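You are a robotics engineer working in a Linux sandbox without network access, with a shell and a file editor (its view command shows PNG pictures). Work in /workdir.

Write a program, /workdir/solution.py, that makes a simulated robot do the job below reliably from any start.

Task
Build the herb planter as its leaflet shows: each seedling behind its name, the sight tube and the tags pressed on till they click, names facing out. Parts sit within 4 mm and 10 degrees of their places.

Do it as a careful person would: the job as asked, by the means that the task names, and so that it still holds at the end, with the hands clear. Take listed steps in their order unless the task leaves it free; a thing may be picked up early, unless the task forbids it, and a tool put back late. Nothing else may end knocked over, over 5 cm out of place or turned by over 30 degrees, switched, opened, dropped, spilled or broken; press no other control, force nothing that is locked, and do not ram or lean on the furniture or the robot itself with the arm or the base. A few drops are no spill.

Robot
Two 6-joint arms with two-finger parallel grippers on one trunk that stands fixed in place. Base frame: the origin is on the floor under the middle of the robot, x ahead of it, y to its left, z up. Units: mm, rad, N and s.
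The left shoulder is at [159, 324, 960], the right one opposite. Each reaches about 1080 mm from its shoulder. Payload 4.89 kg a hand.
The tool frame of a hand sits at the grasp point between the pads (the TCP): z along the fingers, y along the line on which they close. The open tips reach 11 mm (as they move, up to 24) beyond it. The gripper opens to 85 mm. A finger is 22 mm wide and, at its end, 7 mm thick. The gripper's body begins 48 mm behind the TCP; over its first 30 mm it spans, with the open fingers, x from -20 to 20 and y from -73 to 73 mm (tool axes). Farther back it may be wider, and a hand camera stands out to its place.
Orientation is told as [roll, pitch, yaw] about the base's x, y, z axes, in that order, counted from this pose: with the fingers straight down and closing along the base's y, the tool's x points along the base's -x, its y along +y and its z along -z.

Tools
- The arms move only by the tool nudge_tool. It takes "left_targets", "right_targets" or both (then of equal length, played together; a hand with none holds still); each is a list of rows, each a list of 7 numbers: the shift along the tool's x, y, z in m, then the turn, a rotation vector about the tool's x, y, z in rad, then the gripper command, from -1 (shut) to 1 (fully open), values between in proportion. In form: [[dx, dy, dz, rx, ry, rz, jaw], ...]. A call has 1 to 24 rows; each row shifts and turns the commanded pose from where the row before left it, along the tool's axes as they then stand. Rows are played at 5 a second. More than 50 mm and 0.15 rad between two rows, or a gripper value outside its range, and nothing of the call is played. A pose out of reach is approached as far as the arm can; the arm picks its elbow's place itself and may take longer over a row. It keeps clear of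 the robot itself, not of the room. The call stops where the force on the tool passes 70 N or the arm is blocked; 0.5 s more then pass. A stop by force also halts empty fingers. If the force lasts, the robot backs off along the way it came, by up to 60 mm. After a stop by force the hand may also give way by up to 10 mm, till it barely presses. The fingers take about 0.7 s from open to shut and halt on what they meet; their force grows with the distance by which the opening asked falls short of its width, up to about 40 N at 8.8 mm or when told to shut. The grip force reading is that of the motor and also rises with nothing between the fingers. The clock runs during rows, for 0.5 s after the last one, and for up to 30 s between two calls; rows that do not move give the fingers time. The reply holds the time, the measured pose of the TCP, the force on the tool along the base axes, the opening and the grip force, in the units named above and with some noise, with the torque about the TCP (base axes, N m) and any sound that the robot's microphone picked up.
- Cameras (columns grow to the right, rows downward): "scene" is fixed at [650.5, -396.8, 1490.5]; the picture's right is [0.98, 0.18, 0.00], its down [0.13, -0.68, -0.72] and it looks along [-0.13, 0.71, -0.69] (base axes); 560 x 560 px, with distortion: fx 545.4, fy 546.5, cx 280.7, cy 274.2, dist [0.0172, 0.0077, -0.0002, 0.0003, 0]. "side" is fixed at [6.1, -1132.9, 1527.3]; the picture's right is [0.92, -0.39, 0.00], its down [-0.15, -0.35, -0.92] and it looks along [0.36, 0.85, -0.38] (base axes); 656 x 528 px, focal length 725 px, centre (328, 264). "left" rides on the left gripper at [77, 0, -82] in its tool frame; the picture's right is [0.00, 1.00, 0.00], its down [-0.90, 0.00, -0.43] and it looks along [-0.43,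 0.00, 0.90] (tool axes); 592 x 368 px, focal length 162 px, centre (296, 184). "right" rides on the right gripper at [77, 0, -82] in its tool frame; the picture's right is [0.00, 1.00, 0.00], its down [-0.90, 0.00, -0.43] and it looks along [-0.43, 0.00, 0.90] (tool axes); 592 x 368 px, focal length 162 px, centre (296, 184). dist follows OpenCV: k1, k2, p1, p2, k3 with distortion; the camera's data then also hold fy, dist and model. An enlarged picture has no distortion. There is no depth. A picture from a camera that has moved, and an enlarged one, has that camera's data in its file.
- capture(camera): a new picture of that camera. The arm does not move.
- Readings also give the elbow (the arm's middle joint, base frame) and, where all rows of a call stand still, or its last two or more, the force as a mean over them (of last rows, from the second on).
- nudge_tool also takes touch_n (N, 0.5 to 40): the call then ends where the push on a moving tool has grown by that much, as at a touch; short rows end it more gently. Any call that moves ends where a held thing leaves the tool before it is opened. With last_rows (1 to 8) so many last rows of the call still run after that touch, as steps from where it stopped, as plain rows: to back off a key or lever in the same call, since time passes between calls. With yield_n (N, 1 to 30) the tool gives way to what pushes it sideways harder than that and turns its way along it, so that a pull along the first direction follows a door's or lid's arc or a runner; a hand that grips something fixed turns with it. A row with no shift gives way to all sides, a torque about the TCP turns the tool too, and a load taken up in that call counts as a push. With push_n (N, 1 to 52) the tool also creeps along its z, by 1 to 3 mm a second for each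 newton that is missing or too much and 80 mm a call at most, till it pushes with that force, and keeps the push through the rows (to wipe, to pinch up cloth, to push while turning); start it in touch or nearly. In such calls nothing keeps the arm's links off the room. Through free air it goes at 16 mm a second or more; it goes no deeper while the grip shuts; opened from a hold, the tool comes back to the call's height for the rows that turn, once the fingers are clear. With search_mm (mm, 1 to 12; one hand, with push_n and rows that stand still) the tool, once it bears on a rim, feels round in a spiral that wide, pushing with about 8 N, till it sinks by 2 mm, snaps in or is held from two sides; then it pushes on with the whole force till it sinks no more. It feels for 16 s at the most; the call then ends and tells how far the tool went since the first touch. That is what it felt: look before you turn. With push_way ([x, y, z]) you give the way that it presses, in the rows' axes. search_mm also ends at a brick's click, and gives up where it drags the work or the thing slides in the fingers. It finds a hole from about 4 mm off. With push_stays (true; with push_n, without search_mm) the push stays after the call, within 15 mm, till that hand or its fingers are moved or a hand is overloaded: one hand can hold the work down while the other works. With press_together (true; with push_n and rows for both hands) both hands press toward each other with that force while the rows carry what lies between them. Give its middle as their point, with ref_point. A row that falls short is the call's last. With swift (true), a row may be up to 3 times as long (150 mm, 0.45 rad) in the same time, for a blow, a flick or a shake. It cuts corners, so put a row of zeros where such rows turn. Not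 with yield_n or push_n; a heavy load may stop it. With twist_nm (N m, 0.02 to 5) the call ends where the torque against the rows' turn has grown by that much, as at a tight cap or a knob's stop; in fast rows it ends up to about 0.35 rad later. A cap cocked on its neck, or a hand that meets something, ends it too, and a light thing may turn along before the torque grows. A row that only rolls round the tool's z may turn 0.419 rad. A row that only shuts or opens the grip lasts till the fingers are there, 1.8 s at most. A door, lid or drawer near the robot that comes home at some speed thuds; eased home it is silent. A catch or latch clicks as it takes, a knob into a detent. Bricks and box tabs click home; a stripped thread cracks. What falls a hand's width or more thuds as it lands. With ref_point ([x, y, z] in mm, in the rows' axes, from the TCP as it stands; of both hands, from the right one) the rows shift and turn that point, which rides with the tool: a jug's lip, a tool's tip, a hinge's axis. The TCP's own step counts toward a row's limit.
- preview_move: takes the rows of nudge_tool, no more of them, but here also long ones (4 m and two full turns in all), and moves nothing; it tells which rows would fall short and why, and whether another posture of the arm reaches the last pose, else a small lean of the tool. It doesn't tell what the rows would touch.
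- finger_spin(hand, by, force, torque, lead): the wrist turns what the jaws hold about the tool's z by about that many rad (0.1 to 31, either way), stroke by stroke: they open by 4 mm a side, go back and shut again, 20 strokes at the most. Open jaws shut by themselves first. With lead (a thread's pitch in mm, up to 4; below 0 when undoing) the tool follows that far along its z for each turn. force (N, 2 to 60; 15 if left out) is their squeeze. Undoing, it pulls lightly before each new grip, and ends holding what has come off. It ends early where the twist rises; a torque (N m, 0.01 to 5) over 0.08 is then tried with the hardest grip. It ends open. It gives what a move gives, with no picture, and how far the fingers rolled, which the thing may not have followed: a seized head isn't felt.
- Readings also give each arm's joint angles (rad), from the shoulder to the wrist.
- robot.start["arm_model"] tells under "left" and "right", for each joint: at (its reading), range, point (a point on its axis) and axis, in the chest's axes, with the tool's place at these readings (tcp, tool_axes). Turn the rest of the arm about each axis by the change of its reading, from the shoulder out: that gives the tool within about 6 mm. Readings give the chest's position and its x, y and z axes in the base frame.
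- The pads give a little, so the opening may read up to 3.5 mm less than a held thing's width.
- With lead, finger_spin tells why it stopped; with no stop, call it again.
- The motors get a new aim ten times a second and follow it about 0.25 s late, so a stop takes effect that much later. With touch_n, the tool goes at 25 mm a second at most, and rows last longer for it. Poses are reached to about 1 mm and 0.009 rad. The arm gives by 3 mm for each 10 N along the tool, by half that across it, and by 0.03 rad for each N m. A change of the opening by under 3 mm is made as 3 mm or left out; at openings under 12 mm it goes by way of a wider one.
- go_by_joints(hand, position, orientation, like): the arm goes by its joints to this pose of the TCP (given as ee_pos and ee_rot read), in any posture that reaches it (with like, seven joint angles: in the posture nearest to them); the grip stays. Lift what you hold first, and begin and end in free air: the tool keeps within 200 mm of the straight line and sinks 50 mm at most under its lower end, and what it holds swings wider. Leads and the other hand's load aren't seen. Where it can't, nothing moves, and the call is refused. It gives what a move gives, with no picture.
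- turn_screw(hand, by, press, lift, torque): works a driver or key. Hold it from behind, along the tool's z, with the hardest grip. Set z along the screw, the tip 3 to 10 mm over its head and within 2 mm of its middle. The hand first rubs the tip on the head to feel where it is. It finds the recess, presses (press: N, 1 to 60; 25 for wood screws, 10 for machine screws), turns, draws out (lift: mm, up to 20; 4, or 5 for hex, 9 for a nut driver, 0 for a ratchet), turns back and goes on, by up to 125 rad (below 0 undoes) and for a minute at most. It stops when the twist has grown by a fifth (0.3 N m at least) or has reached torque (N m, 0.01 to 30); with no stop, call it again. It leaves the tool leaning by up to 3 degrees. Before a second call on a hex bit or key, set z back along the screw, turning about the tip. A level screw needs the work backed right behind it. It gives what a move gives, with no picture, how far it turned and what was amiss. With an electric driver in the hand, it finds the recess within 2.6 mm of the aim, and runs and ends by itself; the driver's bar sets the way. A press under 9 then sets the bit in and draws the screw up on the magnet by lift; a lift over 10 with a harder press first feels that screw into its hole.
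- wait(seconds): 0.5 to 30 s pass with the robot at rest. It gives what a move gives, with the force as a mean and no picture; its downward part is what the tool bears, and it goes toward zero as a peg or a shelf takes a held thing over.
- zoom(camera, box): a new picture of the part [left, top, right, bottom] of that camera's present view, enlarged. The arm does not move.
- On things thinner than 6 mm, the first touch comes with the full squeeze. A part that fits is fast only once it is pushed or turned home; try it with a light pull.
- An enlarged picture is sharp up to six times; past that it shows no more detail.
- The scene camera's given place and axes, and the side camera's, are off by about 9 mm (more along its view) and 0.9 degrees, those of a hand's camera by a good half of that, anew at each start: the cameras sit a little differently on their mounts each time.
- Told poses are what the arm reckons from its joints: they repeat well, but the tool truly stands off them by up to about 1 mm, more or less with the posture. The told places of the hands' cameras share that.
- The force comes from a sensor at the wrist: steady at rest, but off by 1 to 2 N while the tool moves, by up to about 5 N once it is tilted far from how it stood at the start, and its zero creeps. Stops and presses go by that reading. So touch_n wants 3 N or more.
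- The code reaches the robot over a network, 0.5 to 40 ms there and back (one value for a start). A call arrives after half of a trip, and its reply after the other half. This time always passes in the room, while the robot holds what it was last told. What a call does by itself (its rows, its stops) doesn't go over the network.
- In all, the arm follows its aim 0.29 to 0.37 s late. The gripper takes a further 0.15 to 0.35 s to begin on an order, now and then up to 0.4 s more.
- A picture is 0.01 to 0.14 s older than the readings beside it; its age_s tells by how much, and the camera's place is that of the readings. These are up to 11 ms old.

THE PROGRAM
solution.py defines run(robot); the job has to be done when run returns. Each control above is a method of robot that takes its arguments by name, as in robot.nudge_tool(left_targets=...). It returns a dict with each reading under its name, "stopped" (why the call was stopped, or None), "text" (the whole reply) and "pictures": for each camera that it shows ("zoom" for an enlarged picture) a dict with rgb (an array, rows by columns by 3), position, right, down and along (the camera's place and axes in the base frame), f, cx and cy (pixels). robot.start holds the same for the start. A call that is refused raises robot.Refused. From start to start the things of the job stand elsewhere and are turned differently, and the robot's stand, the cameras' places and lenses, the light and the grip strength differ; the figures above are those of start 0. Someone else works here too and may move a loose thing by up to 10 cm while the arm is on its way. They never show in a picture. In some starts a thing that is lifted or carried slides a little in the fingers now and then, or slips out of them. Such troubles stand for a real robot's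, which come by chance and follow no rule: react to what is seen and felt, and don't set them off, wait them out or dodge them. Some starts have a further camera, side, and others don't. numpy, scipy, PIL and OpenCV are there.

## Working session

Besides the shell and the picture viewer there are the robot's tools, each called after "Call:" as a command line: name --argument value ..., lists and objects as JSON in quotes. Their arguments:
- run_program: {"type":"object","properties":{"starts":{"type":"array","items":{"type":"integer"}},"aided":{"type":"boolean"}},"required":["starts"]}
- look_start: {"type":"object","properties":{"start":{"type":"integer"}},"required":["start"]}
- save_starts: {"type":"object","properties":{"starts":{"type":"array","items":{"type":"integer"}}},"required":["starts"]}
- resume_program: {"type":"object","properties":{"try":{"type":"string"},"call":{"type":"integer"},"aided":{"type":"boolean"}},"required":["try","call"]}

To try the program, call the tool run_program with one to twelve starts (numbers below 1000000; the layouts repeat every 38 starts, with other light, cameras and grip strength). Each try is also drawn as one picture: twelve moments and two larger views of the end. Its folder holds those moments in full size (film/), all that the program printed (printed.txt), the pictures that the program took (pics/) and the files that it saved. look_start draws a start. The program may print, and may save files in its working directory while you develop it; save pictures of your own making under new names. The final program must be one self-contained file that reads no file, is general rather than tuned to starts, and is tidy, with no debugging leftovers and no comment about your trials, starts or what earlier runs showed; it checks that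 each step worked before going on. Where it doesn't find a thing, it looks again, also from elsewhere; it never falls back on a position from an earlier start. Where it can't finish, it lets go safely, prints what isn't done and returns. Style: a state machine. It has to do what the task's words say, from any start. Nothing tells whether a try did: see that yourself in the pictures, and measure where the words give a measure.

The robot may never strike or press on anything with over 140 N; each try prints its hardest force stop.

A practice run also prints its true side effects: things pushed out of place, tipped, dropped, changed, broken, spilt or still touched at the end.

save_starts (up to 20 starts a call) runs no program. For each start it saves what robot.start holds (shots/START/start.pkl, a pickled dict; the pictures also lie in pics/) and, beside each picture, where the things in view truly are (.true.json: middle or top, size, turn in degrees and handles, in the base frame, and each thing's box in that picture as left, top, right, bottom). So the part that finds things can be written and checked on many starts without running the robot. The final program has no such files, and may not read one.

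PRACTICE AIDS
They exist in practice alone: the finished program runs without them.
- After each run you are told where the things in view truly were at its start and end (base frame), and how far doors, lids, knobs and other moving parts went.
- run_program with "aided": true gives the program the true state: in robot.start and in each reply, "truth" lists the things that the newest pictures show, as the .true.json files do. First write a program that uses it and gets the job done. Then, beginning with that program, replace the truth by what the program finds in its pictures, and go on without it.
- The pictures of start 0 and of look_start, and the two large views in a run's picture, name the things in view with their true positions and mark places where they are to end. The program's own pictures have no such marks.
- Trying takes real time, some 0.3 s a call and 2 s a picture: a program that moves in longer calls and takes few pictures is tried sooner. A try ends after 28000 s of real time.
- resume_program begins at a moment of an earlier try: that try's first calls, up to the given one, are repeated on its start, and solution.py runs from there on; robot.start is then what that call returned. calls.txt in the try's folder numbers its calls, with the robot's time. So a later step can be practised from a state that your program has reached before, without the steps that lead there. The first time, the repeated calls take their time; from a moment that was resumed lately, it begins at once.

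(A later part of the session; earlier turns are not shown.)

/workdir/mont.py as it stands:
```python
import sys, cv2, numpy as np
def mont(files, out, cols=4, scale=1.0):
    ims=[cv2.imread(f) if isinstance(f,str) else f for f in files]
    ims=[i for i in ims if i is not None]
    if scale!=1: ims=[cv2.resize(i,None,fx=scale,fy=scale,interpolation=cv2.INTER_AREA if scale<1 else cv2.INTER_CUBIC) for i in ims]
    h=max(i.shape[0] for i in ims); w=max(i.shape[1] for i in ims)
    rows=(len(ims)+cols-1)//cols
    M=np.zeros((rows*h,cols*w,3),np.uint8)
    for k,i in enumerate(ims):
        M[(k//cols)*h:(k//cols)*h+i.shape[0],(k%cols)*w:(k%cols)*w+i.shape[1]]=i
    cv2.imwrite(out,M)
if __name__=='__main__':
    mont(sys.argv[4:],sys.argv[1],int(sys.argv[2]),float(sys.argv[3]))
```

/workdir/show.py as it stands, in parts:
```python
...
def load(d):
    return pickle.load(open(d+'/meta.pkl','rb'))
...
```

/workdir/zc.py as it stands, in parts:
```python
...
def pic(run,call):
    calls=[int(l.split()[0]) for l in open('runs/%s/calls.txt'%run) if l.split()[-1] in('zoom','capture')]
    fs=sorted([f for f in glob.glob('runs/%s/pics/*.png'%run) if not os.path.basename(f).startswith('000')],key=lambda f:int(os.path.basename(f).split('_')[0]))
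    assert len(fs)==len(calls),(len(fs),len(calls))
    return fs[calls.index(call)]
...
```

Call:
run_program --starts '[138,150,151,152,153,154,155,156,157,158,159,160]'

```text
start 138: the program ran to its end; ended at 1017 s after 760 calls; force stops 0; side effects: none; picture: runs/039_start138/film.png
truly, at the start (base frame, mm): planter trough middle [708.0, 278.0, 772.0], turned -93.0 degrees; planter deck middle [582.0, 319.0, 751.0], turned -90.0 degrees; felt wick middle [561.0, 486.0, 753.0], turned 58.0 degrees; herb pot middle [775.0, 568.0, 765.0], turned 2.0 degrees; basil seedling middle [597.0, 34.0, 791.0], turned -160.0 degrees; felt wick middle [469.0, 526.0, 753.0], turned 58.0 degrees; herb pot middle [742.0, 475.0, 765.0], turned -110.0 degrees; coriander seedling middle [692.0, 96.0, 791.0], turned 136.0 degrees; felt wick middle [532.0, 53.0, 753.0], turned -139.0 degrees; herb pot middle [680.0, 564.0, 765.0], turned 18.0 degrees; chive seedling middle [666.0, 28.0, 791.0], turned -87.0 degrees; water float middle [482.0, 345.0, 783.0], turned 127.0 degrees; purple name tag middle [480.0, 129.0, 748.0], turned 127.0 degrees; green name tag middle [601.0, 113.0, 757.0], turned -51.0 degrees; yellow name tag middle [481.0, 246.0, 757.0], turned -110.0 degrees; sight tube middle [450.0, 475.0, 763.0], turned -110.0 degrees
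truly, at the end (base frame, mm): planter trough middle [708.0, 278.0, 772.0], turned -94.0 degrees; planter deck middle [725.0, 278.0, 809.0], turned -94.0 degrees; felt wick middle [726.0, 305.0, 760.0], turned 18.0 degrees; herb pot middle [723.0, 241.0, 798.0], turned -91.0 degrees; basil seedling middle [732.0, 372.0, 828.0], turned -118.0 degrees; felt wick middle [722.0, 239.0, 760.0], turned 19.0 degrees; herb pot middle [732.0, 372.0, 798.0], turned -130.0 degrees; coriander seedling middle [728.0, 306.0, 828.0], turned -107.0 degrees; felt wick middle [730.0, 371.0, 760.0], turned -85.0 degrees; herb pot middle [727.0, 306.0, 798.0], turned -31.0 degrees; chive seedling middle [723.0, 240.0, 828.0], turned 179.0 degrees; water float middle [717.0, 175.0, 790.0], turned 108.0 degrees; purple name tag middle [675.0, 375.0, 767.0], turned -94.0 degrees; green name tag middle [671.0, 309.0, 767.0], turned -93.0 degrees; yellow name tag middle [667.0, 243.0, 767.0], turned -94.0 degrees; sight tube middle [719.0, 176.0, 835.0], turned 127.0 degrees
181 s: the wick is in place
236 s: the wick is in place
294 s: the wick is in place
343 s: the float is in place
392 s: the deck is in place
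439 s: the tube is in place
453 s: setback in grasp: the pot isn't between the fingers
568 s: the pot is in place
614 s: the pot is in place
658 s: the pot is in place
701 s: the basil is in place
748 s: the coriander is in place
796 s: the chive is in place
898 s: the purple tag is in place
954 s: the green tag is in place
1008 s: the yellow tag is in place
1008 s: the planter is built

start 150: the program ran to its end; ended at 2351 s after 1689 calls; force stops 0; side effects: hp tag2 on the floor; picture: runs/039_start150/film.png
truly, at the start (base frame, mm): planter trough middle [655.0, 383.0, 772.0], turned -95.0 degrees; planter deck middle [504.0, 356.0, 751.0], turned -91.0 degrees; felt wick middle [484.0, 695.0, 753.0], turned 136.0 degrees; herb pot middle [726.0, 674.0, 765.0], turned -13.0 degrees; basil seedling middle [561.0, 91.0, 791.0], turned -68.0 degrees; felt wick middle [642.0, 682.0, 753.0], turned 4.0 degrees; herb pot middle [616.0, 568.0, 765.0], turned -102.0 degrees; coriander seedling middle [624.0, 171.0, 791.0], turned -110.0 degrees; felt wick middle [531.0, 151.0, 753.0], turned -175.0 degrees; herb pot middle [410.0, 501.0, 765.0], turned 1.0 degrees; chive seedling middle [693.0, 96.0, 791.0], turned 43.0 degrees; water float middle [418.0, 623.0, 783.0], turned -38.0 degrees; purple name tag middle [438.0, 240.0, 757.0], turned -88.0 degrees; green name tag middle [442.0, 136.0, 748.0], turned -168.0 degrees; yellow name tag middle [424.0, 306.0, 748.0], turned -180.0 degrees; sight tube middle [476.0, 562.0, 753.0], turned 117.0 degrees
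truly, at the end (base frame, mm): planter trough middle [655.0, 383.0, 772.0], turned -95.0 degrees; planter deck middle [672.0, 381.0, 809.0], turned -95.0 degrees; felt wick middle [675.0, 409.0, 760.0], turned 69.0 degrees; herb pot middle [669.0, 343.0, 798.0], turned -109.0 degrees; basil seedling middle [682.0, 475.0, 828.0], turned 16.0 degrees; felt wick middle [668.0, 343.0, 760.0], turned -73.0 degrees; herb pot middle [674.0, 408.0, 798.0], turned -108.0 degrees; coriander seedling middle [675.0, 408.0, 828.0], turned -56.0 degrees; felt wick middle [681.0, 475.0, 760.0], turned -131.0 degrees; herb pot middle [681.0, 474.0, 798.0], turned 9.0 degrees; chive seedling middle [670.0, 343.0, 828.0], turned 68.0 degrees; water float middle [662.0, 280.0, 790.0], turned -88.0 degrees; purple name tag middle [626.0, 480.0, 767.0], turned -95.0 degrees; green name tag middle [620.0, 414.0, 767.0], turned -95.0 degrees; yellow name tag middle [161.0, 267.0, 8.0], turned -3.0 degrees; sight tube middle [662.0, 279.0, 835.0], turned 164.0 degrees
182 s: the wick is in place
235 s: the wick is in place
325 s: the wick is in place
376 s: the float is in place
424 s: the deck is in place
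548 s: the tube is in place
562 s: setback in grasp: the pot isn't between the fingers
680 s: the pot is in place
723 s: the pot is in place
769 s: the pot is in place
817 s: the basil is in place
863 s: the coriander is in place
909 s: the chive is in place
966 s: the purple tag is in place
1063 s: the green tag is in place
1090 s: setback in carry: the yellow tag slipped
1272 s: setback in search_closely: no yellow tag in sight
1452 s: setback in search_closely: no yellow tag in sight
1629 s: setback in search_closely: no yellow tag in sight
1807 s: setback in search_closely: no yellow tag in sight
1986 s: setback in search_closely: no yellow tag in sight
2163 s: setback in search_closely: no yellow tag in sight
2343 s: setback in search_closely: no yellow tag in sight
2343 s: not done: yellow tag

start 151: the program ran to its end; ended at 1017 s after 758 calls; force stops 0; side effects: none; picture: runs/039_start151/film.png
truly, at the start (base frame, mm): planter trough middle [623.0, 289.0, 772.0], turned -89.0 degrees; planter deck middle [514.0, 276.0, 751.0], turned -89.0 degrees; felt wick middle [461.0, 501.0, 753.0], turned -159.0 degrees; herb pot middle [634.0, 574.0, 765.0], turned 161.0 degrees; basil seedling middle [586.0, 10.0, 791.0], turned -87.0 degrees; felt wick middle [412.0, 447.0, 753.0], turned 146.0 degrees; herb pot middle [520.0, 589.0, 765.0], turned -58.0 degrees; coriander seedling middle [566.0, 109.0, 791.0], turned -88.0 degrees; felt wick middle [366.0, 232.0, 753.0], turned -96.0 degrees; herb pot middle [388.0, 553.0, 765.0], turned -23.0 degrees; chive seedling middle [716.0, 12.0, 791.0], turned -63.0 degrees; water float middle [709.0, 370.0, 783.0], turned -95.0 degrees; purple name tag middle [445.0, 178.0, 757.0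], turned -94.0 degrees; green name tag middle [477.0, 45.0, 757.0], turned -106.0 degrees; yellow name tag middle [428.0, 341.0, 757.0], turned -81.0 degrees; sight tube middle [610.0, 488.0, 753.0], turned -153.0 degrees
truly, at the end (base frame, mm): planter trough middle [623.0, 290.0, 772.0], turned -89.0 degrees; planter deck middle [639.0, 290.0, 809.0], turned -89.0 degrees; felt wick middle [637.0, 384.0, 760.0], turned 69.0 degrees; herb pot middle [640.0, 252.0, 798.0], turned 43.0 degrees; basil seedling middle [636.0, 383.0, 828.0], turned -25.0 degrees; felt wick middle [638.0, 318.0, 760.0], turned 130.0 degrees; herb pot middle [637.0, 318.0, 798.0], turned -102.0 degrees; coriander seedling middle [637.0, 318.0, 828.0], turned 4.0 degrees; felt wick middle [640.0, 252.0, 760.0], turned -77.0 degrees; herb pot middle [636.0, 384.0, 798.0], turned -82.0 degrees; chive seedling middle [640.0, 253.0, 828.0], turned -151.0 degrees; water float middle [642.0, 188.0, 790.0], turned -108.0 degrees; purple name tag middle [582.0, 383.0, 767.0], turned -89.0 degrees; green name tag middle [584.0, 317.0, 767.0], turned -89.0 degrees; yellow name tag middle [585.0, 251.0, 767.0], turned -89.0 degrees; sight tube middle [641.0, 188.0, 835.0], turned 175.0 degrees
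221 s: the wick is in place
276 s: the wick is in place
329 s: the wick is in place
379 s: the float is in place
430 s: the deck is in place
557 s: the tube is in place
604 s: the pot is in place
650 s: the pot is in place
698 s: the pot is in place
745 s: the basil is in place
789 s: the coriander is in place
838 s: the chive is in place
894 s: the purple tag is in place
951 s: the green tag is in place
1009 s: the yellow tag is in place
1009 s: the planter is built

start 152: the program ran to its end; ended at 1849 s after 1306 calls; force stops 0; side effects: none; picture: runs/039_start152/film.png
truly, at the start (base frame, mm): planter trough middle [756.0, 346.0, 772.0], turned 93.0 degrees; planter deck middle [627.0, 276.0, 751.0], turned -98.0 degrees; felt wick middle [521.0, 595.0, 753.0], turned -142.0 degrees; herb pot middle [835.0, 606.0, 765.0], turned 171.0 degrees; basil seedling middle [646.0, 74.0, 791.0], turned -60.0 degrees; felt wick middle [461.0, 223.0, 753.0], turned 7.0 degrees; herb pot middle [590.0, 589.0, 765.0], turned 0.0 degrees; coriander seedling middle [786.0, 147.0, 791.0], turned -67.0 degrees; felt wick middle [622.0, 514.0, 753.0], turned 158.0 degrees; herb pot middle [519.0, 443.0, 765.0], turned 56.0 degrees; chive seedling middle [853.0, 2.0, 791.0], turned -90.0 degrees; water float middle [759.0, 558.0, 783.0], turned 3.0 degrees; purple name tag middle [498.0, 99.0, 748.0], turned 96.0 degrees; green name tag middle [558.0, 69.0, 748.0], turned 73.0 degrees; yellow name tag middle [500.0, 290.0, 757.0], turned -93.0 degrees; sight tube middle [610.0, 447.0, 763.0], turned -74.0 degrees
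truly, at the end (base frame, mm): planter trough middle [756.0, 346.0, 772.0], turned 94.0 degrees; planter deck middle [739.0, 346.0, 809.0], turned 94.0 degrees; felt wick middle [737.0, 383.0, 760.0], turned -169.0 degrees; herb pot middle [736.0, 383.0, 798.0], turned -81.0 degrees; basil seedling middle [744.0, 252.0, 828.0], turned -56.0 degrees; felt wick middle [745.0, 251.0, 760.0], turned -6.0 degrees; herb pot middle [741.0, 317.0, 798.0], turned -85.0 degrees; coriander seedling middle [742.0, 317.0, 828.0], turned -124.0 degrees; felt wick middle [741.0, 318.0, 760.0], turned 125.0 degrees; herb pot middle [745.0, 252.0, 798.0], turned 10.0 degrees; chive seedling middle [736.0, 383.0, 828.0], turned 1.0 degrees; water float middle [732.0, 447.0, 790.0], turned -39.0 degrees; purple name tag middle [800.0, 255.0, 767.0], turned 94.0 degrees; green name tag middle [796.0, 321.0, 767.0], turned 93.0 degrees; yellow name tag middle [792.0, 387.0, 767.0], turned 93.0 degrees; sight tube middle [732.0, 448.0, 835.0], turned 13.0 degrees
202 s: setback in aim: the planter isn't seen where it was
352 s: the wick is in place
388 s: setback in aim: the planter isn't seen where it was
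538 s: the wick is in place
618 s: setback in aim: the planter isn't seen where it was
765 s: the wick is in place
814 s: the float is in place
869 s: the deck is in place
916 s: the tube is in place
929 s: setback in grasp: the pot isn't between the fingers
1023 s: setback in grasp: the pot slipped
1140 s: the pot is in place
1188 s: the pot is in place
1275 s: the pot is in place
1318 s: the basil is in place
1366 s: the coriander is in place
1389 s: setback in carry: the chive slipped
1510 s: the chive is in place
1628 s: the purple tag is in place
1733 s: the green tag is in place
1840 s: the yellow tag is in place
1840 s: the planter is built

start 153: the program ran to its end; ended at 1262 s after 921 calls; force stops 0; side effects: none; picture: runs/039_start153/film.png
truly, at the start (base frame, mm): planter trough middle [681.0, 295.0, 772.0], turned -90.0 degrees; planter deck middle [561.0, 253.0, 751.0], turned -88.0 degrees; felt wick middle [470.0, 382.0, 753.0], turned 87.0 degrees; herb pot middle [808.0, 577.0, 765.0], turned -179.0 degrees; basil seedling middle [600.0, -23.0, 791.0], turned -76.0 degrees; felt wick middle [516.0, 427.0, 753.0], turned 150.0 degrees; herb pot middle [665.0, 515.0, 765.0], turned 134.0 degrees; coriander seedling middle [650.0, 46.0, 791.0], turned -78.0 degrees; felt wick middle [507.0, 494.0, 753.0], turned 63.0 degrees; herb pot middle [658.0, 614.0, 765.0], turned 26.0 degrees; chive seedling middle [721.0, 52.0, 791.0], turned -77.0 degrees; water float middle [761.0, 345.0, 783.0], turned -2.0 degrees; purple name tag middle [482.0, 127.0, 748.0], turned 69.0 degrees; green name tag middle [549.0, 15.0, 757.0], turned -86.0 degrees; yellow name tag middle [483.0, 306.0, 748.0], turned -11.0 degrees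; sight tube middle [451.0, 466.0, 753.0], turned 113.0 degrees
truly, at the end (base frame, mm): planter trough middle [681.0, 295.0, 772.0], turned -90.0 degrees; planter deck middle [696.0, 295.0, 809.0], turned -90.0 degrees; felt wick middle [697.0, 389.0, 760.0], turned 98.0 degrees; herb pot middle [697.0, 322.0, 798.0], turned -59.0 degrees; basil seedling middle [697.0, 388.0, 828.0], turned -7.0 degrees; felt wick middle [697.0, 257.0, 760.0], turned 135.0 degrees; herb pot middle [697.0, 388.0, 798.0], turned 63.0 degrees; coriander seedling middle [696.0, 323.0, 828.0], turned 11.0 degrees; felt wick middle [697.0, 323.0, 760.0], turned 23.0 degrees; herb pot middle [697.0, 257.0, 798.0], turned -80.0 degrees; chive seedling middle [697.0, 257.0, 828.0], turned 178.0 degrees; water float middle [697.0, 194.0, 790.0], turned -3.0 degrees; purple name tag middle [642.0, 389.0, 767.0], turned -90.0 degrees; green name tag middle [642.0, 323.0, 767.0], turned -90.0 degrees; yellow name tag middle [642.0, 257.0, 767.0], turned -90.0 degrees; sight tube middle [696.0, 193.0, 835.0], turned 129.0 degrees
179 s: the wick is in place
234 s: the wick is in place
287 s: the wick is in place
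335 s: the float is in place
386 s: the deck is in place
418 s: setback in carry: the tube slipped
583 s: the tube is in place
597 s: setback in grasp: the pot isn't between the fingers
716 s: the pot is in place
764 s: the pot is in place
849 s: the pot is in place
895 s: the basil is in place
943 s: the coriander is in place
991 s: the chive is in place
1099 s: the purple tag is in place
1156 s: the green tag is in place
1254 s: the yellow tag is in place
1254 s: the planter is built

start 154: the program ran to its end; ended at 1180 s after 869 calls; force stops 0; side effects: none; picture: runs/039_start154/film.png
truly, at the start (base frame, mm): planter trough middle [665.0, 374.0, 772.0], turned -88.0 degrees; planter deck middle [517.0, 331.0, 751.0], turned -86.0 degrees; felt wick middle [412.0, 448.0, 753.0], turned -104.0 degrees; herb pot middle [572.0, 623.0, 765.0], turned -179.0 degrees; basil seedling middle [616.0, 151.0, 791.0], turned -103.0 degrees; felt wick middle [598.0, 562.0, 753.0], turned -25.0 degrees; herb pot middle [876.0, 626.0, 765.0], turned 86.0 degrees; coriander seedling middle [698.0, 193.0, 791.0], turned -70.0 degrees; felt wick middle [352.0, 185.0, 753.0], turned 152.0 degrees; herb pot middle [499.0, 512.0, 765.0], turned 10.0 degrees; chive seedling middle [771.0, 90.0, 791.0], turned 93.0 degrees; water float middle [397.0, 601.0, 783.0], turned 106.0 degrees; purple name tag middle [426.0, 214.0, 757.0], turned -78.0 degrees; green name tag middle [477.0, 101.0, 757.0], turned -65.0 degrees; yellow name tag middle [432.0, 279.0, 748.0], turned 20.0 degrees; sight tube middle [422.0, 522.0, 763.0], turned -102.0 degrees
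truly, at the end (base frame, mm): planter trough middle [665.0, 374.0, 772.0], turned -88.0 degrees; planter deck middle [681.0, 374.0, 809.0], turned -88.0 degrees; felt wick middle [678.0, 469.0, 760.0], turned -83.0 degrees; herb pot middle [680.0, 402.0, 798.0], turned 168.0 degrees; basil seedling middle [676.0, 469.0, 828.0], turned -87.0 degrees; felt wick middle [683.0, 337.0, 760.0], turned -80.0 degrees; herb pot middle [682.0, 336.0, 798.0], turned 72.0 degrees; coriander seedling middle [681.0, 403.0, 828.0], turned 22.0 degrees; felt wick middle [681.0, 402.0, 760.0], turned 159.0 degrees; herb pot middle [677.0, 469.0, 798.0], turned 13.0 degrees; chive seedling middle [682.0, 337.0, 828.0], turned 49.0 degrees; water float middle [684.0, 273.0, 790.0], turned 62.0 degrees; purple name tag middle [624.0, 467.0, 767.0], turned -88.0 degrees; green name tag middle [626.0, 401.0, 767.0], turned -88.0 degrees; yellow name tag middle [628.0, 335.0, 767.0], turned -88.0 degrees; sight tube middle [685.0, 272.0, 835.0], turned 140.0 degrees
179 s: the wick is in place
232 s: the wick is in place
285 s: the wick is in place
342 s: the float is in place
394 s: the deck is in place
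441 s: the tube is in place
485 s: the pot is in place
530 s: the pot is in place
702 s: the pot is in place
744 s: the basil is in place
791 s: the coriander is in place
833 s: the chive is in place
853 s: setback in grasp: the purple tag isn't between the fingers
983 s: the purple tag is in place
1039 s: the green tag is in place
1142 s: the yellow tag is in place
1173 s: the planter is built

start 155: the program ran to its end; ended at 1166 s after 860 calls; force stops 0; side effects: none; picture: runs/039_start155/film.png
truly, at the start (base frame, mm): planter trough middle [655.0, 296.0, 772.0], turned -89.0 degrees; planter deck middle [546.0, 272.0, 751.0], turned -88.0 degrees; felt wick middle [435.0, 108.0, 753.0], turned -140.0 degrees; herb pot middle [661.0, 578.0, 765.0], turned -92.0 degrees; basil seedling middle [607.0, -17.0, 791.0], turned -101.0 degrees; felt wick middle [548.0, 500.0, 753.0], turned 136.0 degrees; herb pot middle [614.0, 502.0, 765.0], turned -111.0 degrees; coriander seedling middle [623.0, 64.0, 791.0], turned 97.0 degrees; felt wick middle [401.0, 349.0, 753.0], turned 58.0 degrees; herb pot middle [446.0, 411.0, 765.0], turned 83.0 degrees; chive seedling middle [696.0, 0.0, 791.0], turned 14.0 degrees; water float middle [365.0, 403.0, 783.0], turned 1.0 degrees; purple name tag middle [452.0, 166.0, 757.0], turned -61.0 degrees; green name tag middle [481.0, 46.0, 748.0], turned 25.0 degrees; yellow name tag middle [437.0, 282.0, 748.0], turned -16.0 degrees; sight tube middle [468.0, 502.0, 753.0], turned -117.0 degrees
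truly, at the end (base frame, mm): planter trough middle [654.0, 297.0, 772.0], turned -89.0 degrees; planter deck middle [671.0, 297.0, 809.0], turned -89.0 degrees; felt wick middle [669.0, 391.0, 760.0], turned -81.0 degrees; herb pot middle [672.0, 259.0, 798.0], turned -175.0 degrees; basil seedling middle [670.0, 390.0, 828.0], turned 153.0 degrees; felt wick middle [672.0, 259.0, 760.0], turned 113.0 degrees; herb pot middle [671.0, 325.0, 798.0], turned -125.0 degrees; coriander seedling middle [671.0, 324.0, 828.0], turned -173.0 degrees; felt wick middle [671.0, 325.0, 760.0], turned -2.0 degrees; herb pot middle [669.0, 390.0, 798.0], turned 55.0 degrees; chive seedling middle [672.0, 258.0, 828.0], turned -74.0 degrees; water float middle [672.0, 195.0, 790.0], turned -28.0 degrees; purple name tag middle [614.0, 390.0, 767.0], turned -89.0 degrees; green name tag middle [615.0, 324.0, 767.0], turned -88.0 degrees; yellow name tag middle [617.0, 258.0, 767.0], turned -89.0 degrees; sight tube middle [672.0, 195.0, 835.0], turned -180.0 degrees
182 s: the wick is in place
236 s: the wick is in place
291 s: the wick is in place
341 s: the float is in place
392 s: the deck is in place
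482 s: the tube is in place
528 s: the pot is in place
572 s: the pot is in place
617 s: the pot is in place
642 s: setback in carry: the basil slipped
764 s: the basil is in place
812 s: the coriander is in place
859 s: the chive is in place
922 s: the purple tag is in place
1060 s: the green tag is in place
1158 s: the yellow tag is in place
1158 s: the planter is built

start 156: the program ran to its end; ended at 1124 s after 830 calls; force stops 0; side effects: none; picture: runs/039_start156/film.png
truly, at the start (base frame, mm): planter trough middle [619.0, 378.0, 772.0], turned -90.0 degrees; planter deck middle [519.0, 395.0, 751.0], turned -90.0 degrees; felt wick middle [452.0, 511.0, 753.0], turned -114.0 degrees; herb pot middle [747.0, 646.0, 765.0], turned 32.0 degrees; basil seedling middle [609.0, 146.0, 791.0], turned -82.0 degrees; felt wick middle [446.0, 454.0, 753.0], turned 79.0 degrees; herb pot middle [546.0, 648.0, 765.0], turned 31.0 degrees; coriander seedling middle [682.0, 183.0, 791.0], turned -81.0 degrees; felt wick middle [436.0, 260.0, 753.0], turned -17.0 degrees; herb pot middle [651.0, 626.0, 765.0], turned -120.0 degrees; chive seedling middle [696.0, 81.0, 791.0], turned -90.0 degrees; water float middle [394.0, 469.0, 783.0], turned 99.0 degrees; purple name tag middle [409.0, 187.0, 748.0], turned -18.0 degrees; green name tag middle [530.0, 195.0, 757.0], turned -61.0 degrees; yellow name tag middle [441.0, 375.0, 748.0], turned 2.0 degrees; sight tube middle [447.0, 598.0, 753.0], turned -63.0 degrees
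truly, at the end (base frame, mm): planter trough middle [619.0, 378.0, 772.0], turned -90.0 degrees; planter deck middle [635.0, 379.0, 809.0], turned -90.0 degrees; felt wick middle [636.0, 340.0, 760.0], turned -128.0 degrees; herb pot middle [635.0, 341.0, 798.0], turned -58.0 degrees; basil seedling middle [634.0, 474.0, 828.0], turned -21.0 degrees; felt wick middle [635.0, 406.0, 760.0], turned 49.0 degrees; herb pot middle [635.0, 474.0, 798.0], turned 14.0 degrees; coriander seedling middle [635.0, 407.0, 828.0], turned -21.0 degrees; felt wick middle [635.0, 472.0, 760.0], turned 27.0 degrees; herb pot middle [635.0, 407.0, 798.0], turned -138.0 degrees; chive seedling middle [635.0, 342.0, 828.0], turned -90.0 degrees; water float middle [635.0, 276.0, 790.0], turned 70.0 degrees; purple name tag middle [580.0, 472.0, 767.0], turned -90.0 degrees; green name tag middle [580.0, 406.0, 767.0], turned -90.0 degrees; yellow name tag middle [580.0, 340.0, 767.0], turned -90.0 degrees; sight tube middle [635.0, 277.0, 835.0], turned 30.0 degrees
182 s: the wick is in place
235 s: the wick is in place
287 s: the wick is in place
337 s: the float is in place
385 s: the deck is in place
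471 s: the tube is in place
517 s: the pot is in place
562 s: the pot is in place
607 s: the pot is in place
654 s: the basil is in place
701 s: the coriander is in place
748 s: the chive is in place
773 s: setback in carry: the purple tag slipped
953 s: the purple tag is in place
1010 s: the green tag is in place
1116 s: the yellow tag is in place
1116 s: the planter is built

start 157: the program ran to its end; ended at 1277 s after 923 calls; force stops 0; side effects: none; picture: runs/039_start157/film.png
truly, at the start (base frame, mm): planter trough middle [626.0, 384.0, 772.0], turned -88.0 degrees; planter deck middle [519.0, 345.0, 751.0], turned -90.0 degrees; felt wick middle [600.0, 639.0, 753.0], turned -175.0 degrees; herb pot middle [760.0, 598.0, 765.0], turned -19.0 degrees; basil seedling middle [592.0, 38.0, 791.0], turned -156.0 degrees; felt wick middle [415.0, 93.0, 753.0], turned -92.0 degrees; herb pot middle [680.0, 573.0, 765.0], turned -90.0 degrees; coriander seedling middle [660.0, 155.0, 791.0], turned -101.0 degrees; felt wick middle [394.0, 515.0, 753.0], turned 169.0 degrees; herb pot middle [536.0, 608.0, 765.0], turned 67.0 degrees; chive seedling middle [589.0, 165.0, 791.0], turned -102.0 degrees; water float middle [457.0, 601.0, 783.0], turned 164.0 degrees; purple name tag middle [453.0, 220.0, 757.0], turned -110.0 degrees; green name tag middle [517.0, 106.0, 757.0], turned -116.0 degrees; yellow name tag middle [407.0, 305.0, 748.0], turned -130.0 degrees; sight tube middle [493.0, 523.0, 753.0], turned -35.0 degrees
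truly, at the end (base frame, mm): planter trough middle [626.0, 384.0, 772.0], turned -88.0 degrees; planter deck middle [642.0, 384.0, 809.0], turned -88.0 degrees; felt wick middle [641.0, 412.0, 760.0], turned -111.0 degrees; herb pot middle [643.0, 346.0, 798.0], turned -137.0 degrees; basil seedling middle [640.0, 478.0, 828.0], turned -64.0 degrees; felt wick middle [643.0, 346.0, 760.0], turned -76.0 degrees; herb pot middle [639.0, 478.0, 798.0], turned -89.0 degrees; coriander seedling middle [642.0, 411.0, 828.0], turned -40.0 degrees; felt wick middle [639.0, 478.0, 760.0], turned 171.0 degrees; herb pot middle [641.0, 412.0, 798.0], turned 54.0 degrees; chive seedling middle [643.0, 346.0, 828.0], turned -71.0 degrees; water float middle [645.0, 283.0, 790.0], turned 121.0 degrees; purple name tag middle [585.0, 477.0, 767.0], turned -88.0 degrees; green name tag middle [587.0, 411.0, 767.0], turned -88.0 degrees; yellow name tag middle [589.0, 345.0, 767.0], turned -88.0 degrees; sight tube middle [646.0, 282.0, 835.0], turned 170.0 degrees
184 s: the wick is in place
200 s: setback in grasp: the wick isn't between the fingers
376 s: the wick is in place
553 s: the wick is in place
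603 s: the float is in place
654 s: the deck is in place
742 s: the tube is in place
789 s: the pot is in place
833 s: the pot is in place
878 s: the pot is in place
926 s: the basil is in place
974 s: the coriander is in place
1020 s: the chive is in place
1079 s: the purple tag is in place
1139 s: the green tag is in place
1269 s: the yellow tag is in place
1269 s: the planter is built

start 158: the program ran to its end; ended at 938 s after 708 calls; force stops 0; side effects: none; picture: runs/039_start158/film.png
truly, at the start (base frame, mm): planter trough middle [757.0, 317.0, 772.0], turned -89.0 degrees; planter deck middle [598.0, 301.0, 751.0], turned -85.0 degrees; felt wick middle [578.0, 624.0, 753.0], turned -25.0 degrees; herb pot middle [745.0, 653.0, 765.0], turned 21.0 degrees; basil seedling middle [565.0, 45.0, 791.0], turned 37.0 degrees; felt wick middle [519.0, 523.0, 753.0], turned -46.0 degrees; herb pot middle [784.0, 558.0, 765.0], turned -110.0 degrees; coriander seedling middle [750.0, 134.0, 791.0], turned -76.0 degrees; felt wick middle [519.0, 631.0, 753.0], turned 16.0 degrees; herb pot middle [669.0, 506.0, 765.0], turned 39.0 degrees; chive seedling middle [822.0, 124.0, 791.0], turned 51.0 degrees; water float middle [573.0, 533.0, 783.0], turned 24.0 degrees; purple name tag middle [648.0, 118.0, 757.0], turned -83.0 degrees; green name tag middle [705.0, 60.0, 757.0], turned -95.0 degrees; yellow name tag middle [521.0, 300.0, 757.0], turned -110.0 degrees; sight tube middle [503.0, 429.0, 753.0], turned 83.0 degrees
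truly, at the end (base frame, mm): planter trough middle [757.0, 317.0, 772.0], turned -89.0 degrees; planter deck middle [774.0, 316.0, 809.0], turned -89.0 degrees; felt wick middle [774.0, 279.0, 760.0], turned -101.0 degrees; herb pot middle [774.0, 277.0, 798.0], turned -99.0 degrees; basil seedling middle [773.0, 410.0, 828.0], turned 105.0 degrees; felt wick middle [773.0, 411.0, 760.0], turned -37.0 degrees; herb pot middle [773.0, 343.0, 798.0], turned -169.0 degrees; coriander seedling middle [773.0, 344.0, 828.0], turned 30.0 degrees; felt wick middle [773.0, 345.0, 760.0], turned -67.0 degrees; herb pot middle [772.0, 410.0, 798.0], turned 10.0 degrees; chive seedling middle [775.0, 276.0, 828.0], turned -54.0 degrees; water float middle [774.0, 215.0, 790.0], turned -8.0 degrees; purple name tag middle [717.0, 410.0, 767.0], turned -89.0 degrees; green name tag middle [718.0, 344.0, 767.0], turned -89.0 degrees; yellow name tag middle [719.0, 278.0, 767.0], turned -90.0 degrees; sight tube middle [775.0, 214.0, 835.0], turned 29.0 degrees
180 s: the wick is in place
237 s: the wick is in place
291 s: the wick is in place
339 s: the float is in place
391 s: the deck is in place
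483 s: the tube is in place
526 s: the pot is in place
572 s: the pot is in place
618 s: the pot is in place
661 s: the basil is in place
708 s: the coriander is in place
756 s: the chive is in place
818 s: the purple tag is in place
875 s: the green tag is in place
930 s: the yellow tag is in place
930 s: the planter is built

start 159: the program ran to its end; ended at 986 s after 730 calls; force stops 0; side effects: none; picture: runs/039_start159/film.png
truly, at the start (base frame, mm): planter trough middle [673.0, 305.0, 772.0], turned -88.0 degrees; planter deck middle [569.0, 295.0, 751.0], turned -90.0 degrees; felt wick middle [485.0, 356.0, 753.0], turned 10.0 degrees; herb pot middle [615.0, 516.0, 765.0], turned 107.0 degrees; basil seedling middle [644.0, 62.0, 791.0], turned 169.0 degrees; felt wick middle [763.0, 289.0, 753.0], turned 100.0 degrees; herb pot middle [459.0, 487.0, 765.0], turned 175.0 degrees; coriander seedling middle [708.0, 103.0, 791.0], turned -75.0 degrees; felt wick middle [467.0, 403.0, 753.0], turned -53.0 degrees; herb pot middle [451.0, 571.0, 765.0], turned 85.0 degrees; chive seedling middle [614.0, -23.0, 791.0], turned -81.0 degrees; water float middle [636.0, 585.0, 783.0], turned -22.0 degrees; purple name tag middle [489.0, 120.0, 748.0], turned 99.0 degrees; green name tag middle [549.0, 120.0, 757.0], turned -72.0 degrees; yellow name tag middle [472.0, 257.0, 748.0], turned -151.0 degrees; sight tube middle [526.0, 499.0, 763.0], turned -102.0 degrees
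truly, at the end (base frame, mm): planter trough middle [673.0, 305.0, 772.0], turned -88.0 degrees; planter deck middle [689.0, 305.0, 809.0], turned -88.0 degrees; felt wick middle [686.0, 399.0, 760.0], turned 54.0 degrees; herb pot middle [690.0, 266.0, 798.0], turned 34.0 degrees; basil seedling middle [685.0, 398.0, 828.0], turned 171.0 degrees; felt wick middle [690.0, 267.0, 760.0], turned 102.0 degrees; herb pot middle [686.0, 399.0, 798.0], turned 147.0 degrees; coriander seedling middle [687.0, 332.0, 828.0], turned 17.0 degrees; felt wick middle [689.0, 333.0, 760.0], turned -97.0 degrees; herb pot middle [688.0, 332.0, 798.0], turned 72.0 degrees; chive seedling middle [690.0, 266.0, 828.0], turned 145.0 degrees; water float middle [692.0, 204.0, 790.0], turned -140.0 degrees; purple name tag middle [631.0, 397.0, 767.0], turned -88.0 degrees; green name tag middle [634.0, 331.0, 767.0], turned -88.0 degrees; yellow name tag middle [636.0, 265.0, 767.0], turned -88.0 degrees; sight tube middle [692.0, 203.0, 835.0], turned -55.0 degrees
183 s: the wick is in place
236 s: the wick is in place
286 s: the wick is in place
340 s: the float is in place
394 s: the deck is in place
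441 s: the tube is in place
487 s: the pot is in place
537 s: the pot is in place
582 s: the pot is in place
629 s: the basil is in place
677 s: the coriander is in place
726 s: the chive is in place
825 s: the purple tag is in place
882 s: the green tag is in place
978 s: the yellow tag is in place
978 s: the planter is built

start 160: the program ran to its end; ended at 1083 s after 798 calls; force stops 0; side effects: none; picture: runs/039_start160/film.png
truly, at the start (base frame, mm): planter trough middle [681.0, 295.0, 772.0], turned -90.0 degrees; planter deck middle [569.0, 306.0, 751.0], turned -89.0 degrees; felt wick middle [463.0, 515.0, 753.0], turned -75.0 degrees; herb pot middle [829.0, 574.0, 765.0], turned 73.0 degrees; basil seedling middle [595.0, 40.0, 791.0], turned -108.0 degrees; felt wick middle [765.0, 349.0, 753.0], turned 144.0 degrees; herb pot middle [741.0, 476.0, 765.0], turned 179.0 degrees; coriander seedling middle [686.0, 93.0, 791.0], turned -99.0 degrees; felt wick middle [502.0, 183.0, 753.0], turned -59.0 degrees; herb pot middle [615.0, 549.0, 765.0], turned -85.0 degrees; chive seedling middle [757.0, -10.0, 791.0], turned -90.0 degrees; water float middle [485.0, 456.0, 783.0], turned 159.0 degrees; purple name tag middle [458.0, 111.0, 748.0], turned 169.0 degrees; green name tag middle [504.0, 40.0, 757.0], turned -68.0 degrees; yellow name tag middle [497.0, 272.0, 748.0], turned -92.0 degrees; sight tube middle [526.0, 541.0, 763.0], turned -121.0 degrees
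truly, at the end (base frame, mm): planter trough middle [680.0, 295.0, 772.0], turned -90.0 degrees; planter deck middle [696.0, 295.0, 809.0], turned -90.0 degrees; felt wick middle [697.0, 324.0, 760.0], turned -134.0 degrees; herb pot middle [696.0, 257.0, 798.0], turned -32.0 degrees; basil seedling middle [696.0, 391.0, 828.0], turned -48.0 degrees; felt wick middle [697.0, 257.0, 760.0], turned 145.0 degrees; herb pot middle [697.0, 390.0, 798.0], turned 148.0 degrees; coriander seedling middle [696.0, 323.0, 828.0], turned -9.0 degrees; felt wick middle [697.0, 389.0, 760.0], turned -13.0 degrees; herb pot middle [696.0, 323.0, 798.0], turned -99.0 degrees; chive seedling middle [697.0, 257.0, 828.0], turned -179.0 degrees; water float middle [696.0, 194.0, 790.0], turned 129.0 degrees; purple name tag middle [642.0, 389.0, 767.0], turned -90.0 degrees; green name tag middle [642.0, 323.0, 767.0], turned -90.0 degrees; yellow name tag middle [642.0, 257.0, 767.0], turned -91.0 degrees; sight tube middle [696.0, 193.0, 835.0], turned 134.0 degrees
183 s: the wick is in place
238 s: the wick is in place
289 s: the wick is in place
340 s: the float is in place
390 s: the deck is in place
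437 s: the tube is in place
482 s: the pot is in place
527 s: the pot is in place
607 s: the pot is in place
651 s: the basil is in place
699 s: the coriander is in place
747 s: the chive is in place
854 s: the purple tag is in place
912 s: the green tag is in place
1044 s: the yellow tag is in place
1076 s: the planter is built
```

View /workdir/runs/039_start150/film.png

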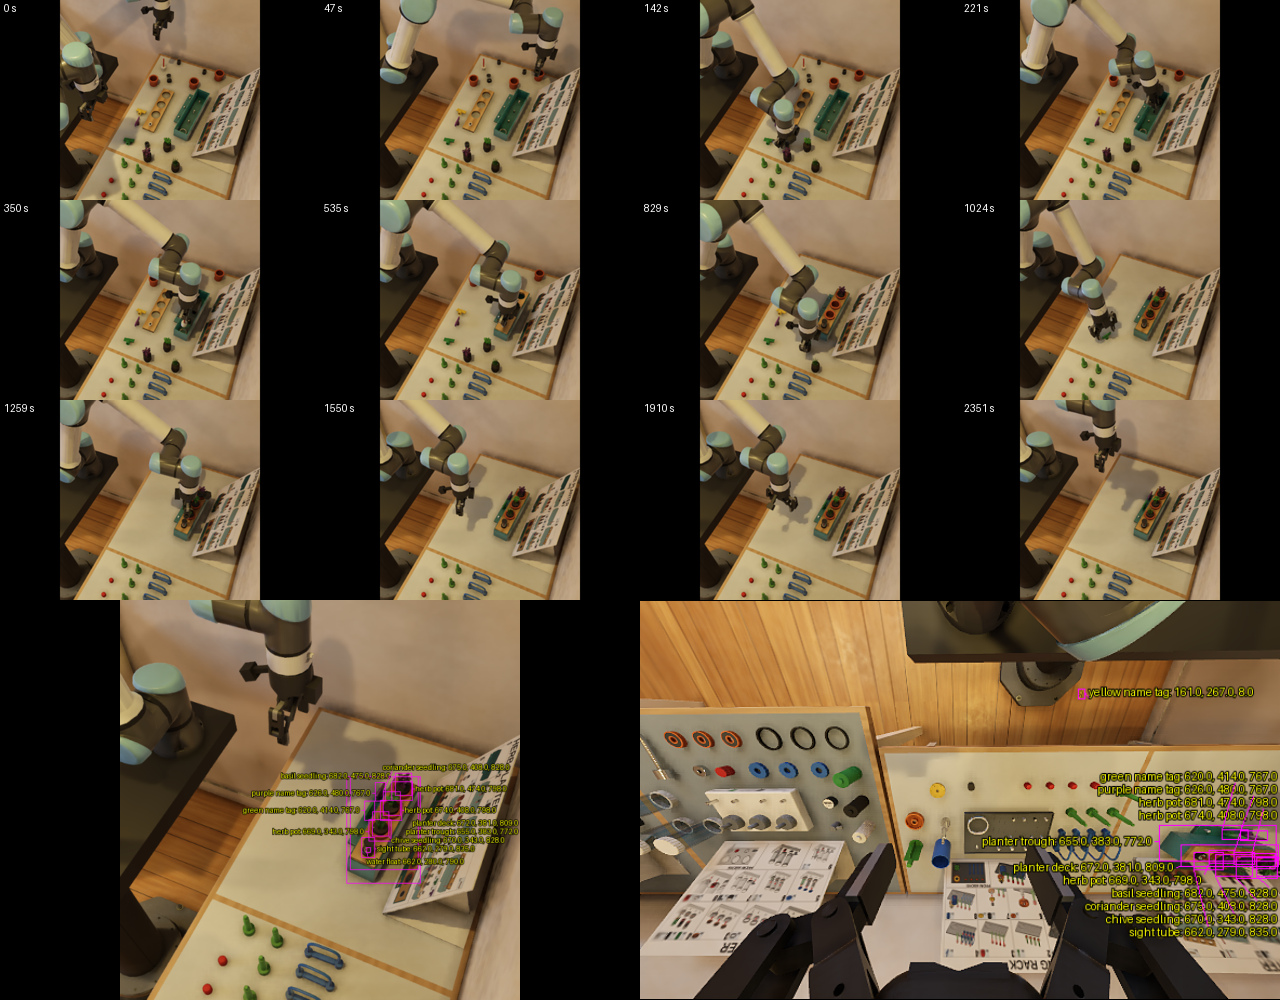

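```bash
cd /workdir && cp solution.py solution_039.py && cp -r src src_039 && awk '{print}' runs/039_start150/calls.txt | grep -n -E " 10[5-9][0-9](\.| )" | cut -c1-220 | head -50; cat zc.py
```

```text
787:787 1050.0 s wait
788:788 1050.0 s zoom
789:789 1052.1 s nudge_tool
790:790 1053.2 s nudge_tool
791:791 1054.3 s nudge_tool
792:792 1055.4 s nudge_tool
793:793 1057.4 s nudge_tool
794:794 1058.8 s nudge_tool
795:795 1061.4 s nudge_tool
796:796 1063.2 s nudge_tool
797:797 1067.4 s nudge_tool
798:798 1069.6 s nudge_tool
799:799 1070.7 s nudge_tool
800:800 1071.7 s nudge_tool
801:801 1072.8 s nudge_tool
802:802 1073.8 s wait
803:803 1073.8 s zoom
804:804 1077.5 s nudge_tool
805:805 1078.5 s wait
806:806 1078.5 s zoom
807:807 1079.7 s nudge_tool
808:808 1080.8 s nudge_tool
809:809 1081.8 s nudge_tool
810:810 1083.5 s nudge_tool
811:811 1085.0 s nudge_tool
812:812 1086.0 s wait
813:813 1086.0 s zoom
814:814 1089.3 s nudge_tool
815:815 1090.3 s wait
816:816 1090.3 s zoom
817:817 1092.6 s nudge_tool
818:818 1096.7 s nudge_tool
819:819 1097.8 s nudge_tool
820:820 1098.9 s nudge_tool
821:821 1099.9 s nudge_tool
# python3 zc.py RUN_start call call ... : the pictures taken at these calls (final-build runs)
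import sys,glob,os
from mont import mont
def pic(run,call):
    calls=[int(l.split()[0]) for l in open('runs/%s/calls.txt'%run) if l.split()[-1] in('zoom','capture')]
    fs=sorted([f for f in glob.glob('runs/%s/pics/*.png'%run) if not os.path.basename(f).startswith('000')],key=lambda f:int(os.path.basename(f).split('_')[0]))
    assert len(fs)==len(calls),(len(fs),len(calls))
    return fs[calls.index(call)]
if __name__=='__main__':
    fs=[]
    for a in sys.argv[1:]:
        if '_' in a: run=a.replace('_','_start')
        else: fs.append(pic(run,int(a)))
    print(fs);mont(fs,'v/a.png',3,.9)
```

```bash
cd /workdir && python3 zc.py 039_150 803 806 813 816 && ls runs/039_start150 | head; for n in 803 806 813 816; do python3 - <<E
import zc,json
f=zc.pic('039_start150',$n)
d=json.load(open(f.replace('.png','.json')))
print($n,{k:d[k] for k in d if k in('position','along','right')})
E
done; grep -n "def route" -A50 solution.py; grep -n "def play" -A40 solution.py
```

```text
['runs/039_start150/pics/855_zoom.png', 'runs/039_start150/pics/859_zoom.png', 'runs/039_start150/pics/866_zoom.png', 'runs/039_start150/pics/869_zoom.png']
calls.txt
film
film.png
pics
printed.txt
solution.py
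803 {'position': [423.8, 429.9, 842.5], 'right': [1.0, 0.0002, 0.001], 'along': [0.0005, -0.943, -0.3328]}
806 {'position': [424.7, 430.9, 770.5], 'right': [1.0, -0.0004, 0.0012], 'along': [0.0001, -0.943, -0.3329]}
813 {'position': [424.6, 430.8, 798.6], 'right': [1.0, 0.0001, -0.0023], 'along': [-0.0006, -0.9401, -0.3408]}
816 {'position': [502.8, 337.2, 884.3], 'right': [0.493, 0.5274, -0.6919], 'along': [-0.4236, -0.5492, -0.7204]}
1600:    def route(self, start, goal, opening, part=None, held=None):
1601-        """Tool poses, a row apart, that lead from one pose to another clear of everything; or None.
1602-
1603-        While every part's place is known, a load is carried low, so that it can't fall far."""
1604-        below = hand_balls(round(opening))[:, :3]
1605-        if held is not None:
1606-            below = np.vstack([below, apply(held, part.shape.skin)])
1607-        ends = np.vstack([joints_for(start, -0.1), joints_for(goal, 0.02)])
1608-        room = self.clearance(np.array([start, goal]), opening, part, held, -0.1)
1609-        if not np.isfinite(ends).all() or room[1] < -3:
1610-            return None
1611-
1612-        def height_of(pose):
1613-            return apply(pose, below)[:, 2].min() - self.room.level
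1614-
1615-        def gap_along(poses, spare=-0.1):
1616-            between = [line_between(a, b, 20)[0] for a, b in zip(poses, poses[1:])]
1617-            return self.clearance(np.array([*poses, *between]), opening, part, held, spare).min()
1618-
1619-        def over(height, low=False, by_hub=False):
1620-            tops = [shift(z=max(0, height - height_of(end))) @ end for end in (start, goal)]
1621-            stops = list(joints_for(tops, 0.0))
1622-            if by_hub:
1623-                hub = shift(self.room.front + 190, self.room.left - 330, self.room.level + height + 70)
1624-                middle = joints_for(hub @ TOOL_DOWN)[0]
1625-                stops[1:1] = [np.r_[middle[:5], stop[5]] for stop in stops]
1626-            if np.isfinite(stops).all():
1627-                swing = np.concatenate([swing_between(a, b, low) for a, b in zip(stops, stops[1:])])
1628-                if not low or gap_along([tops[0], *swing], 0.02) > 12 and min(map(height_of, swing)) > 18:
1629-                    yield [*line_between(start, tops[0], 30), *swing, *line_between(tops[1], goal, 30)]
1630-
1631-        def ways():
1632-            if np.linalg.norm((goal - start)[:2, 3]) < 30:
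1633-                direct = swing_between(*ends)
1634-                if min(map(height_of, direct)) > min(height_of(start), height_of(goal), 20) - 3:
1635-                    yield list(direct)
1636-            if held is not None and len(self.parts) > sum(KIT.values()):
1637-                for height in (30, 45, 60, 80, 100, 118):
1638-                    yield from over(height, low=True)
1639-            for height, by_hub in ((118, False), (155, False), (155, True), (220, True), (300, False)):
1640-                yield from over(height, by_hub=by_hub)
1641-
1642-        needed = min(12, room.min() - 1)
1643-        best = (min(needed, 0), None)
1644-        for poses in ways():
1645-            gap = gap_along(poses)
1646-            if gap >= needed:
1647-                return poses
1648-            if gap > best[0]:
1649-                best = (gap, poses)
1650-        return best[1]
--
1809:        def route():
1810-            return self.planner.route(arm.tool(), goal, arm.width if part else arm.opening, part, self.held)
1811-
1812-        for _ in range(6):
1813-            poses = route()
1814-            if poses is None and part:      # a load that is hemmed in is drawn straight up
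1815-                self.rise_clear()
1816-                poses = route()
1817-            if poses is None:
1818-                raise Setback("no clear way")
1819-            while len(poses) > 1 and np.allclose(poses[-2][:2], goal[:2], atol=0.005):
1820-                poses.pop()
1821-            stopped = arm.play(poses)
1822-            if stopped and not arm.slipped:
1823-                arm.retrace(poses)
1824-            if not stopped and abs(poses[-1][2, 3] - goal[2, 3]) > 1:
1825-                stopped = arm.line(goal, 25, touch_n=10)
1826-            if not stopped:
1827-                return arm.settle(goal)
1828-            if not (part and arm.slipped):
1829-                break
1830-            self.check_hold()
1831-        raise Setback(stopped)
1832-
1833-    def lower(self, goal, force, step=4.0):
1834-        """Goes straight to a pose unless it touches something; tells whether it did."""
1835-        return self.arm.line(goal, step, touch_n=force) is not None
1836-
1837-    def rise(self, height, step=15.0):
1838-        self.arm.line(shift(z=height) @ self.arm.tool(), step)
1839-
1840-    def rise_clear(self):
1841-        self.rise(max(0, self.room.level + 185 - self.arm.tool()[2, 3]))
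1842-
1843-    # --- states: getting to know the place
1844-
1845-    def park(self):
1846-        if self.arm.line(PARKED, 45, "right"):
1847-            raise Setback("the right arm can't get out of the way")
1848-        return self.find_table
1849-
1850-    def find_table(self):
1851-        for pose in OVERVIEWS:
1852-            self.arm.line(pose @ TOOL_DOWN, 45)
1853-            self.view = self.picture()
1854-            find_white(self.view, TABLE_HEIGHT)
1855-            self.room = find_table(self.view, TABLE_HEIGHT)
1856-            if self.room:
1857-                self.planner = Planner(self.room, self.parts)
1858-                return self.survey
1859-        raise Setback("the table isn't in sight")
1123:    def play(self, poses, hand="left", **options):
1124-        """Runs through poses that lie a row apart; returns why that was stopped, or None."""
1125-        jaw = 2 * self.opening / FULL_OPENING - 1 if hand == "left" else 1.0
1126-        for first in range(0, len(poses), 24):
1127-            chain = [self.tool(hand), *poses[first:first + 24]]
1128-            steps = [inverse(a) @ b for a, b in zip(chain, chain[1:])]
1129-            rows = [[*(step[:3, 3] / 1000).tolist(), *rotation_vector(step).tolist(), jaw] for step in steps]
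1130-            self.reading = self.robot.nudge_tool(**{hand + "_targets": rows}, **options)
1131-            if self.reading["stopped"]:
1132-                return self.reading["stopped"]
1133-        return None
1134-
1135-    def retrace(self, poses):
1136-        """Goes back along the poses that it was running through when it was stopped."""
1137-        reached = int(np.linalg.norm((np.array(poses) - self.tool())[:, :3] * (300, 300, 300, 1), axis=(1, 2)).argmin())
1138-        for pose in poses[max(0, reached - 3):reached][::-1]:
1139-            self.line(pose)
1140-
1141-    def line(self, goal, step=30.0, hand="left", **options):
1142-        """Goes straight to a pose, step mm a row; returns why that was stopped, or None."""
1143-        for _ in range(5):
1144-            stopped = self.play(line_between(self.tool(hand), goal, step), hand, **options)
1145-            if not self.slipped:
1146-                break
1147-        return stopped
1148-
1149-    def settle(self, goal):
1150-        """Takes out what is left of the way to a near pose."""
1151-        for _ in range(3):
1152-            rest = inverse(self.tool()) @ goal
1153-            if np.linalg.norm(rest[:3, 3]) < 0.2 and np.linalg.norm(rotation_vector(rest)) < 0.002:
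1154-                break
1155-            self.play(line_between(self.tool(), goal, 10.0) + [goal])
1156-
1157-    def grip(self, opening):
1158-        self.opening = float(np.clip(opening, 0, FULL_OPENING))
1159-        for _ in range(4):
1160-            if not self.play([self.tool()] * 3):
1161-                break
1162-
1163-    def rest(self, seconds=0.5):
```

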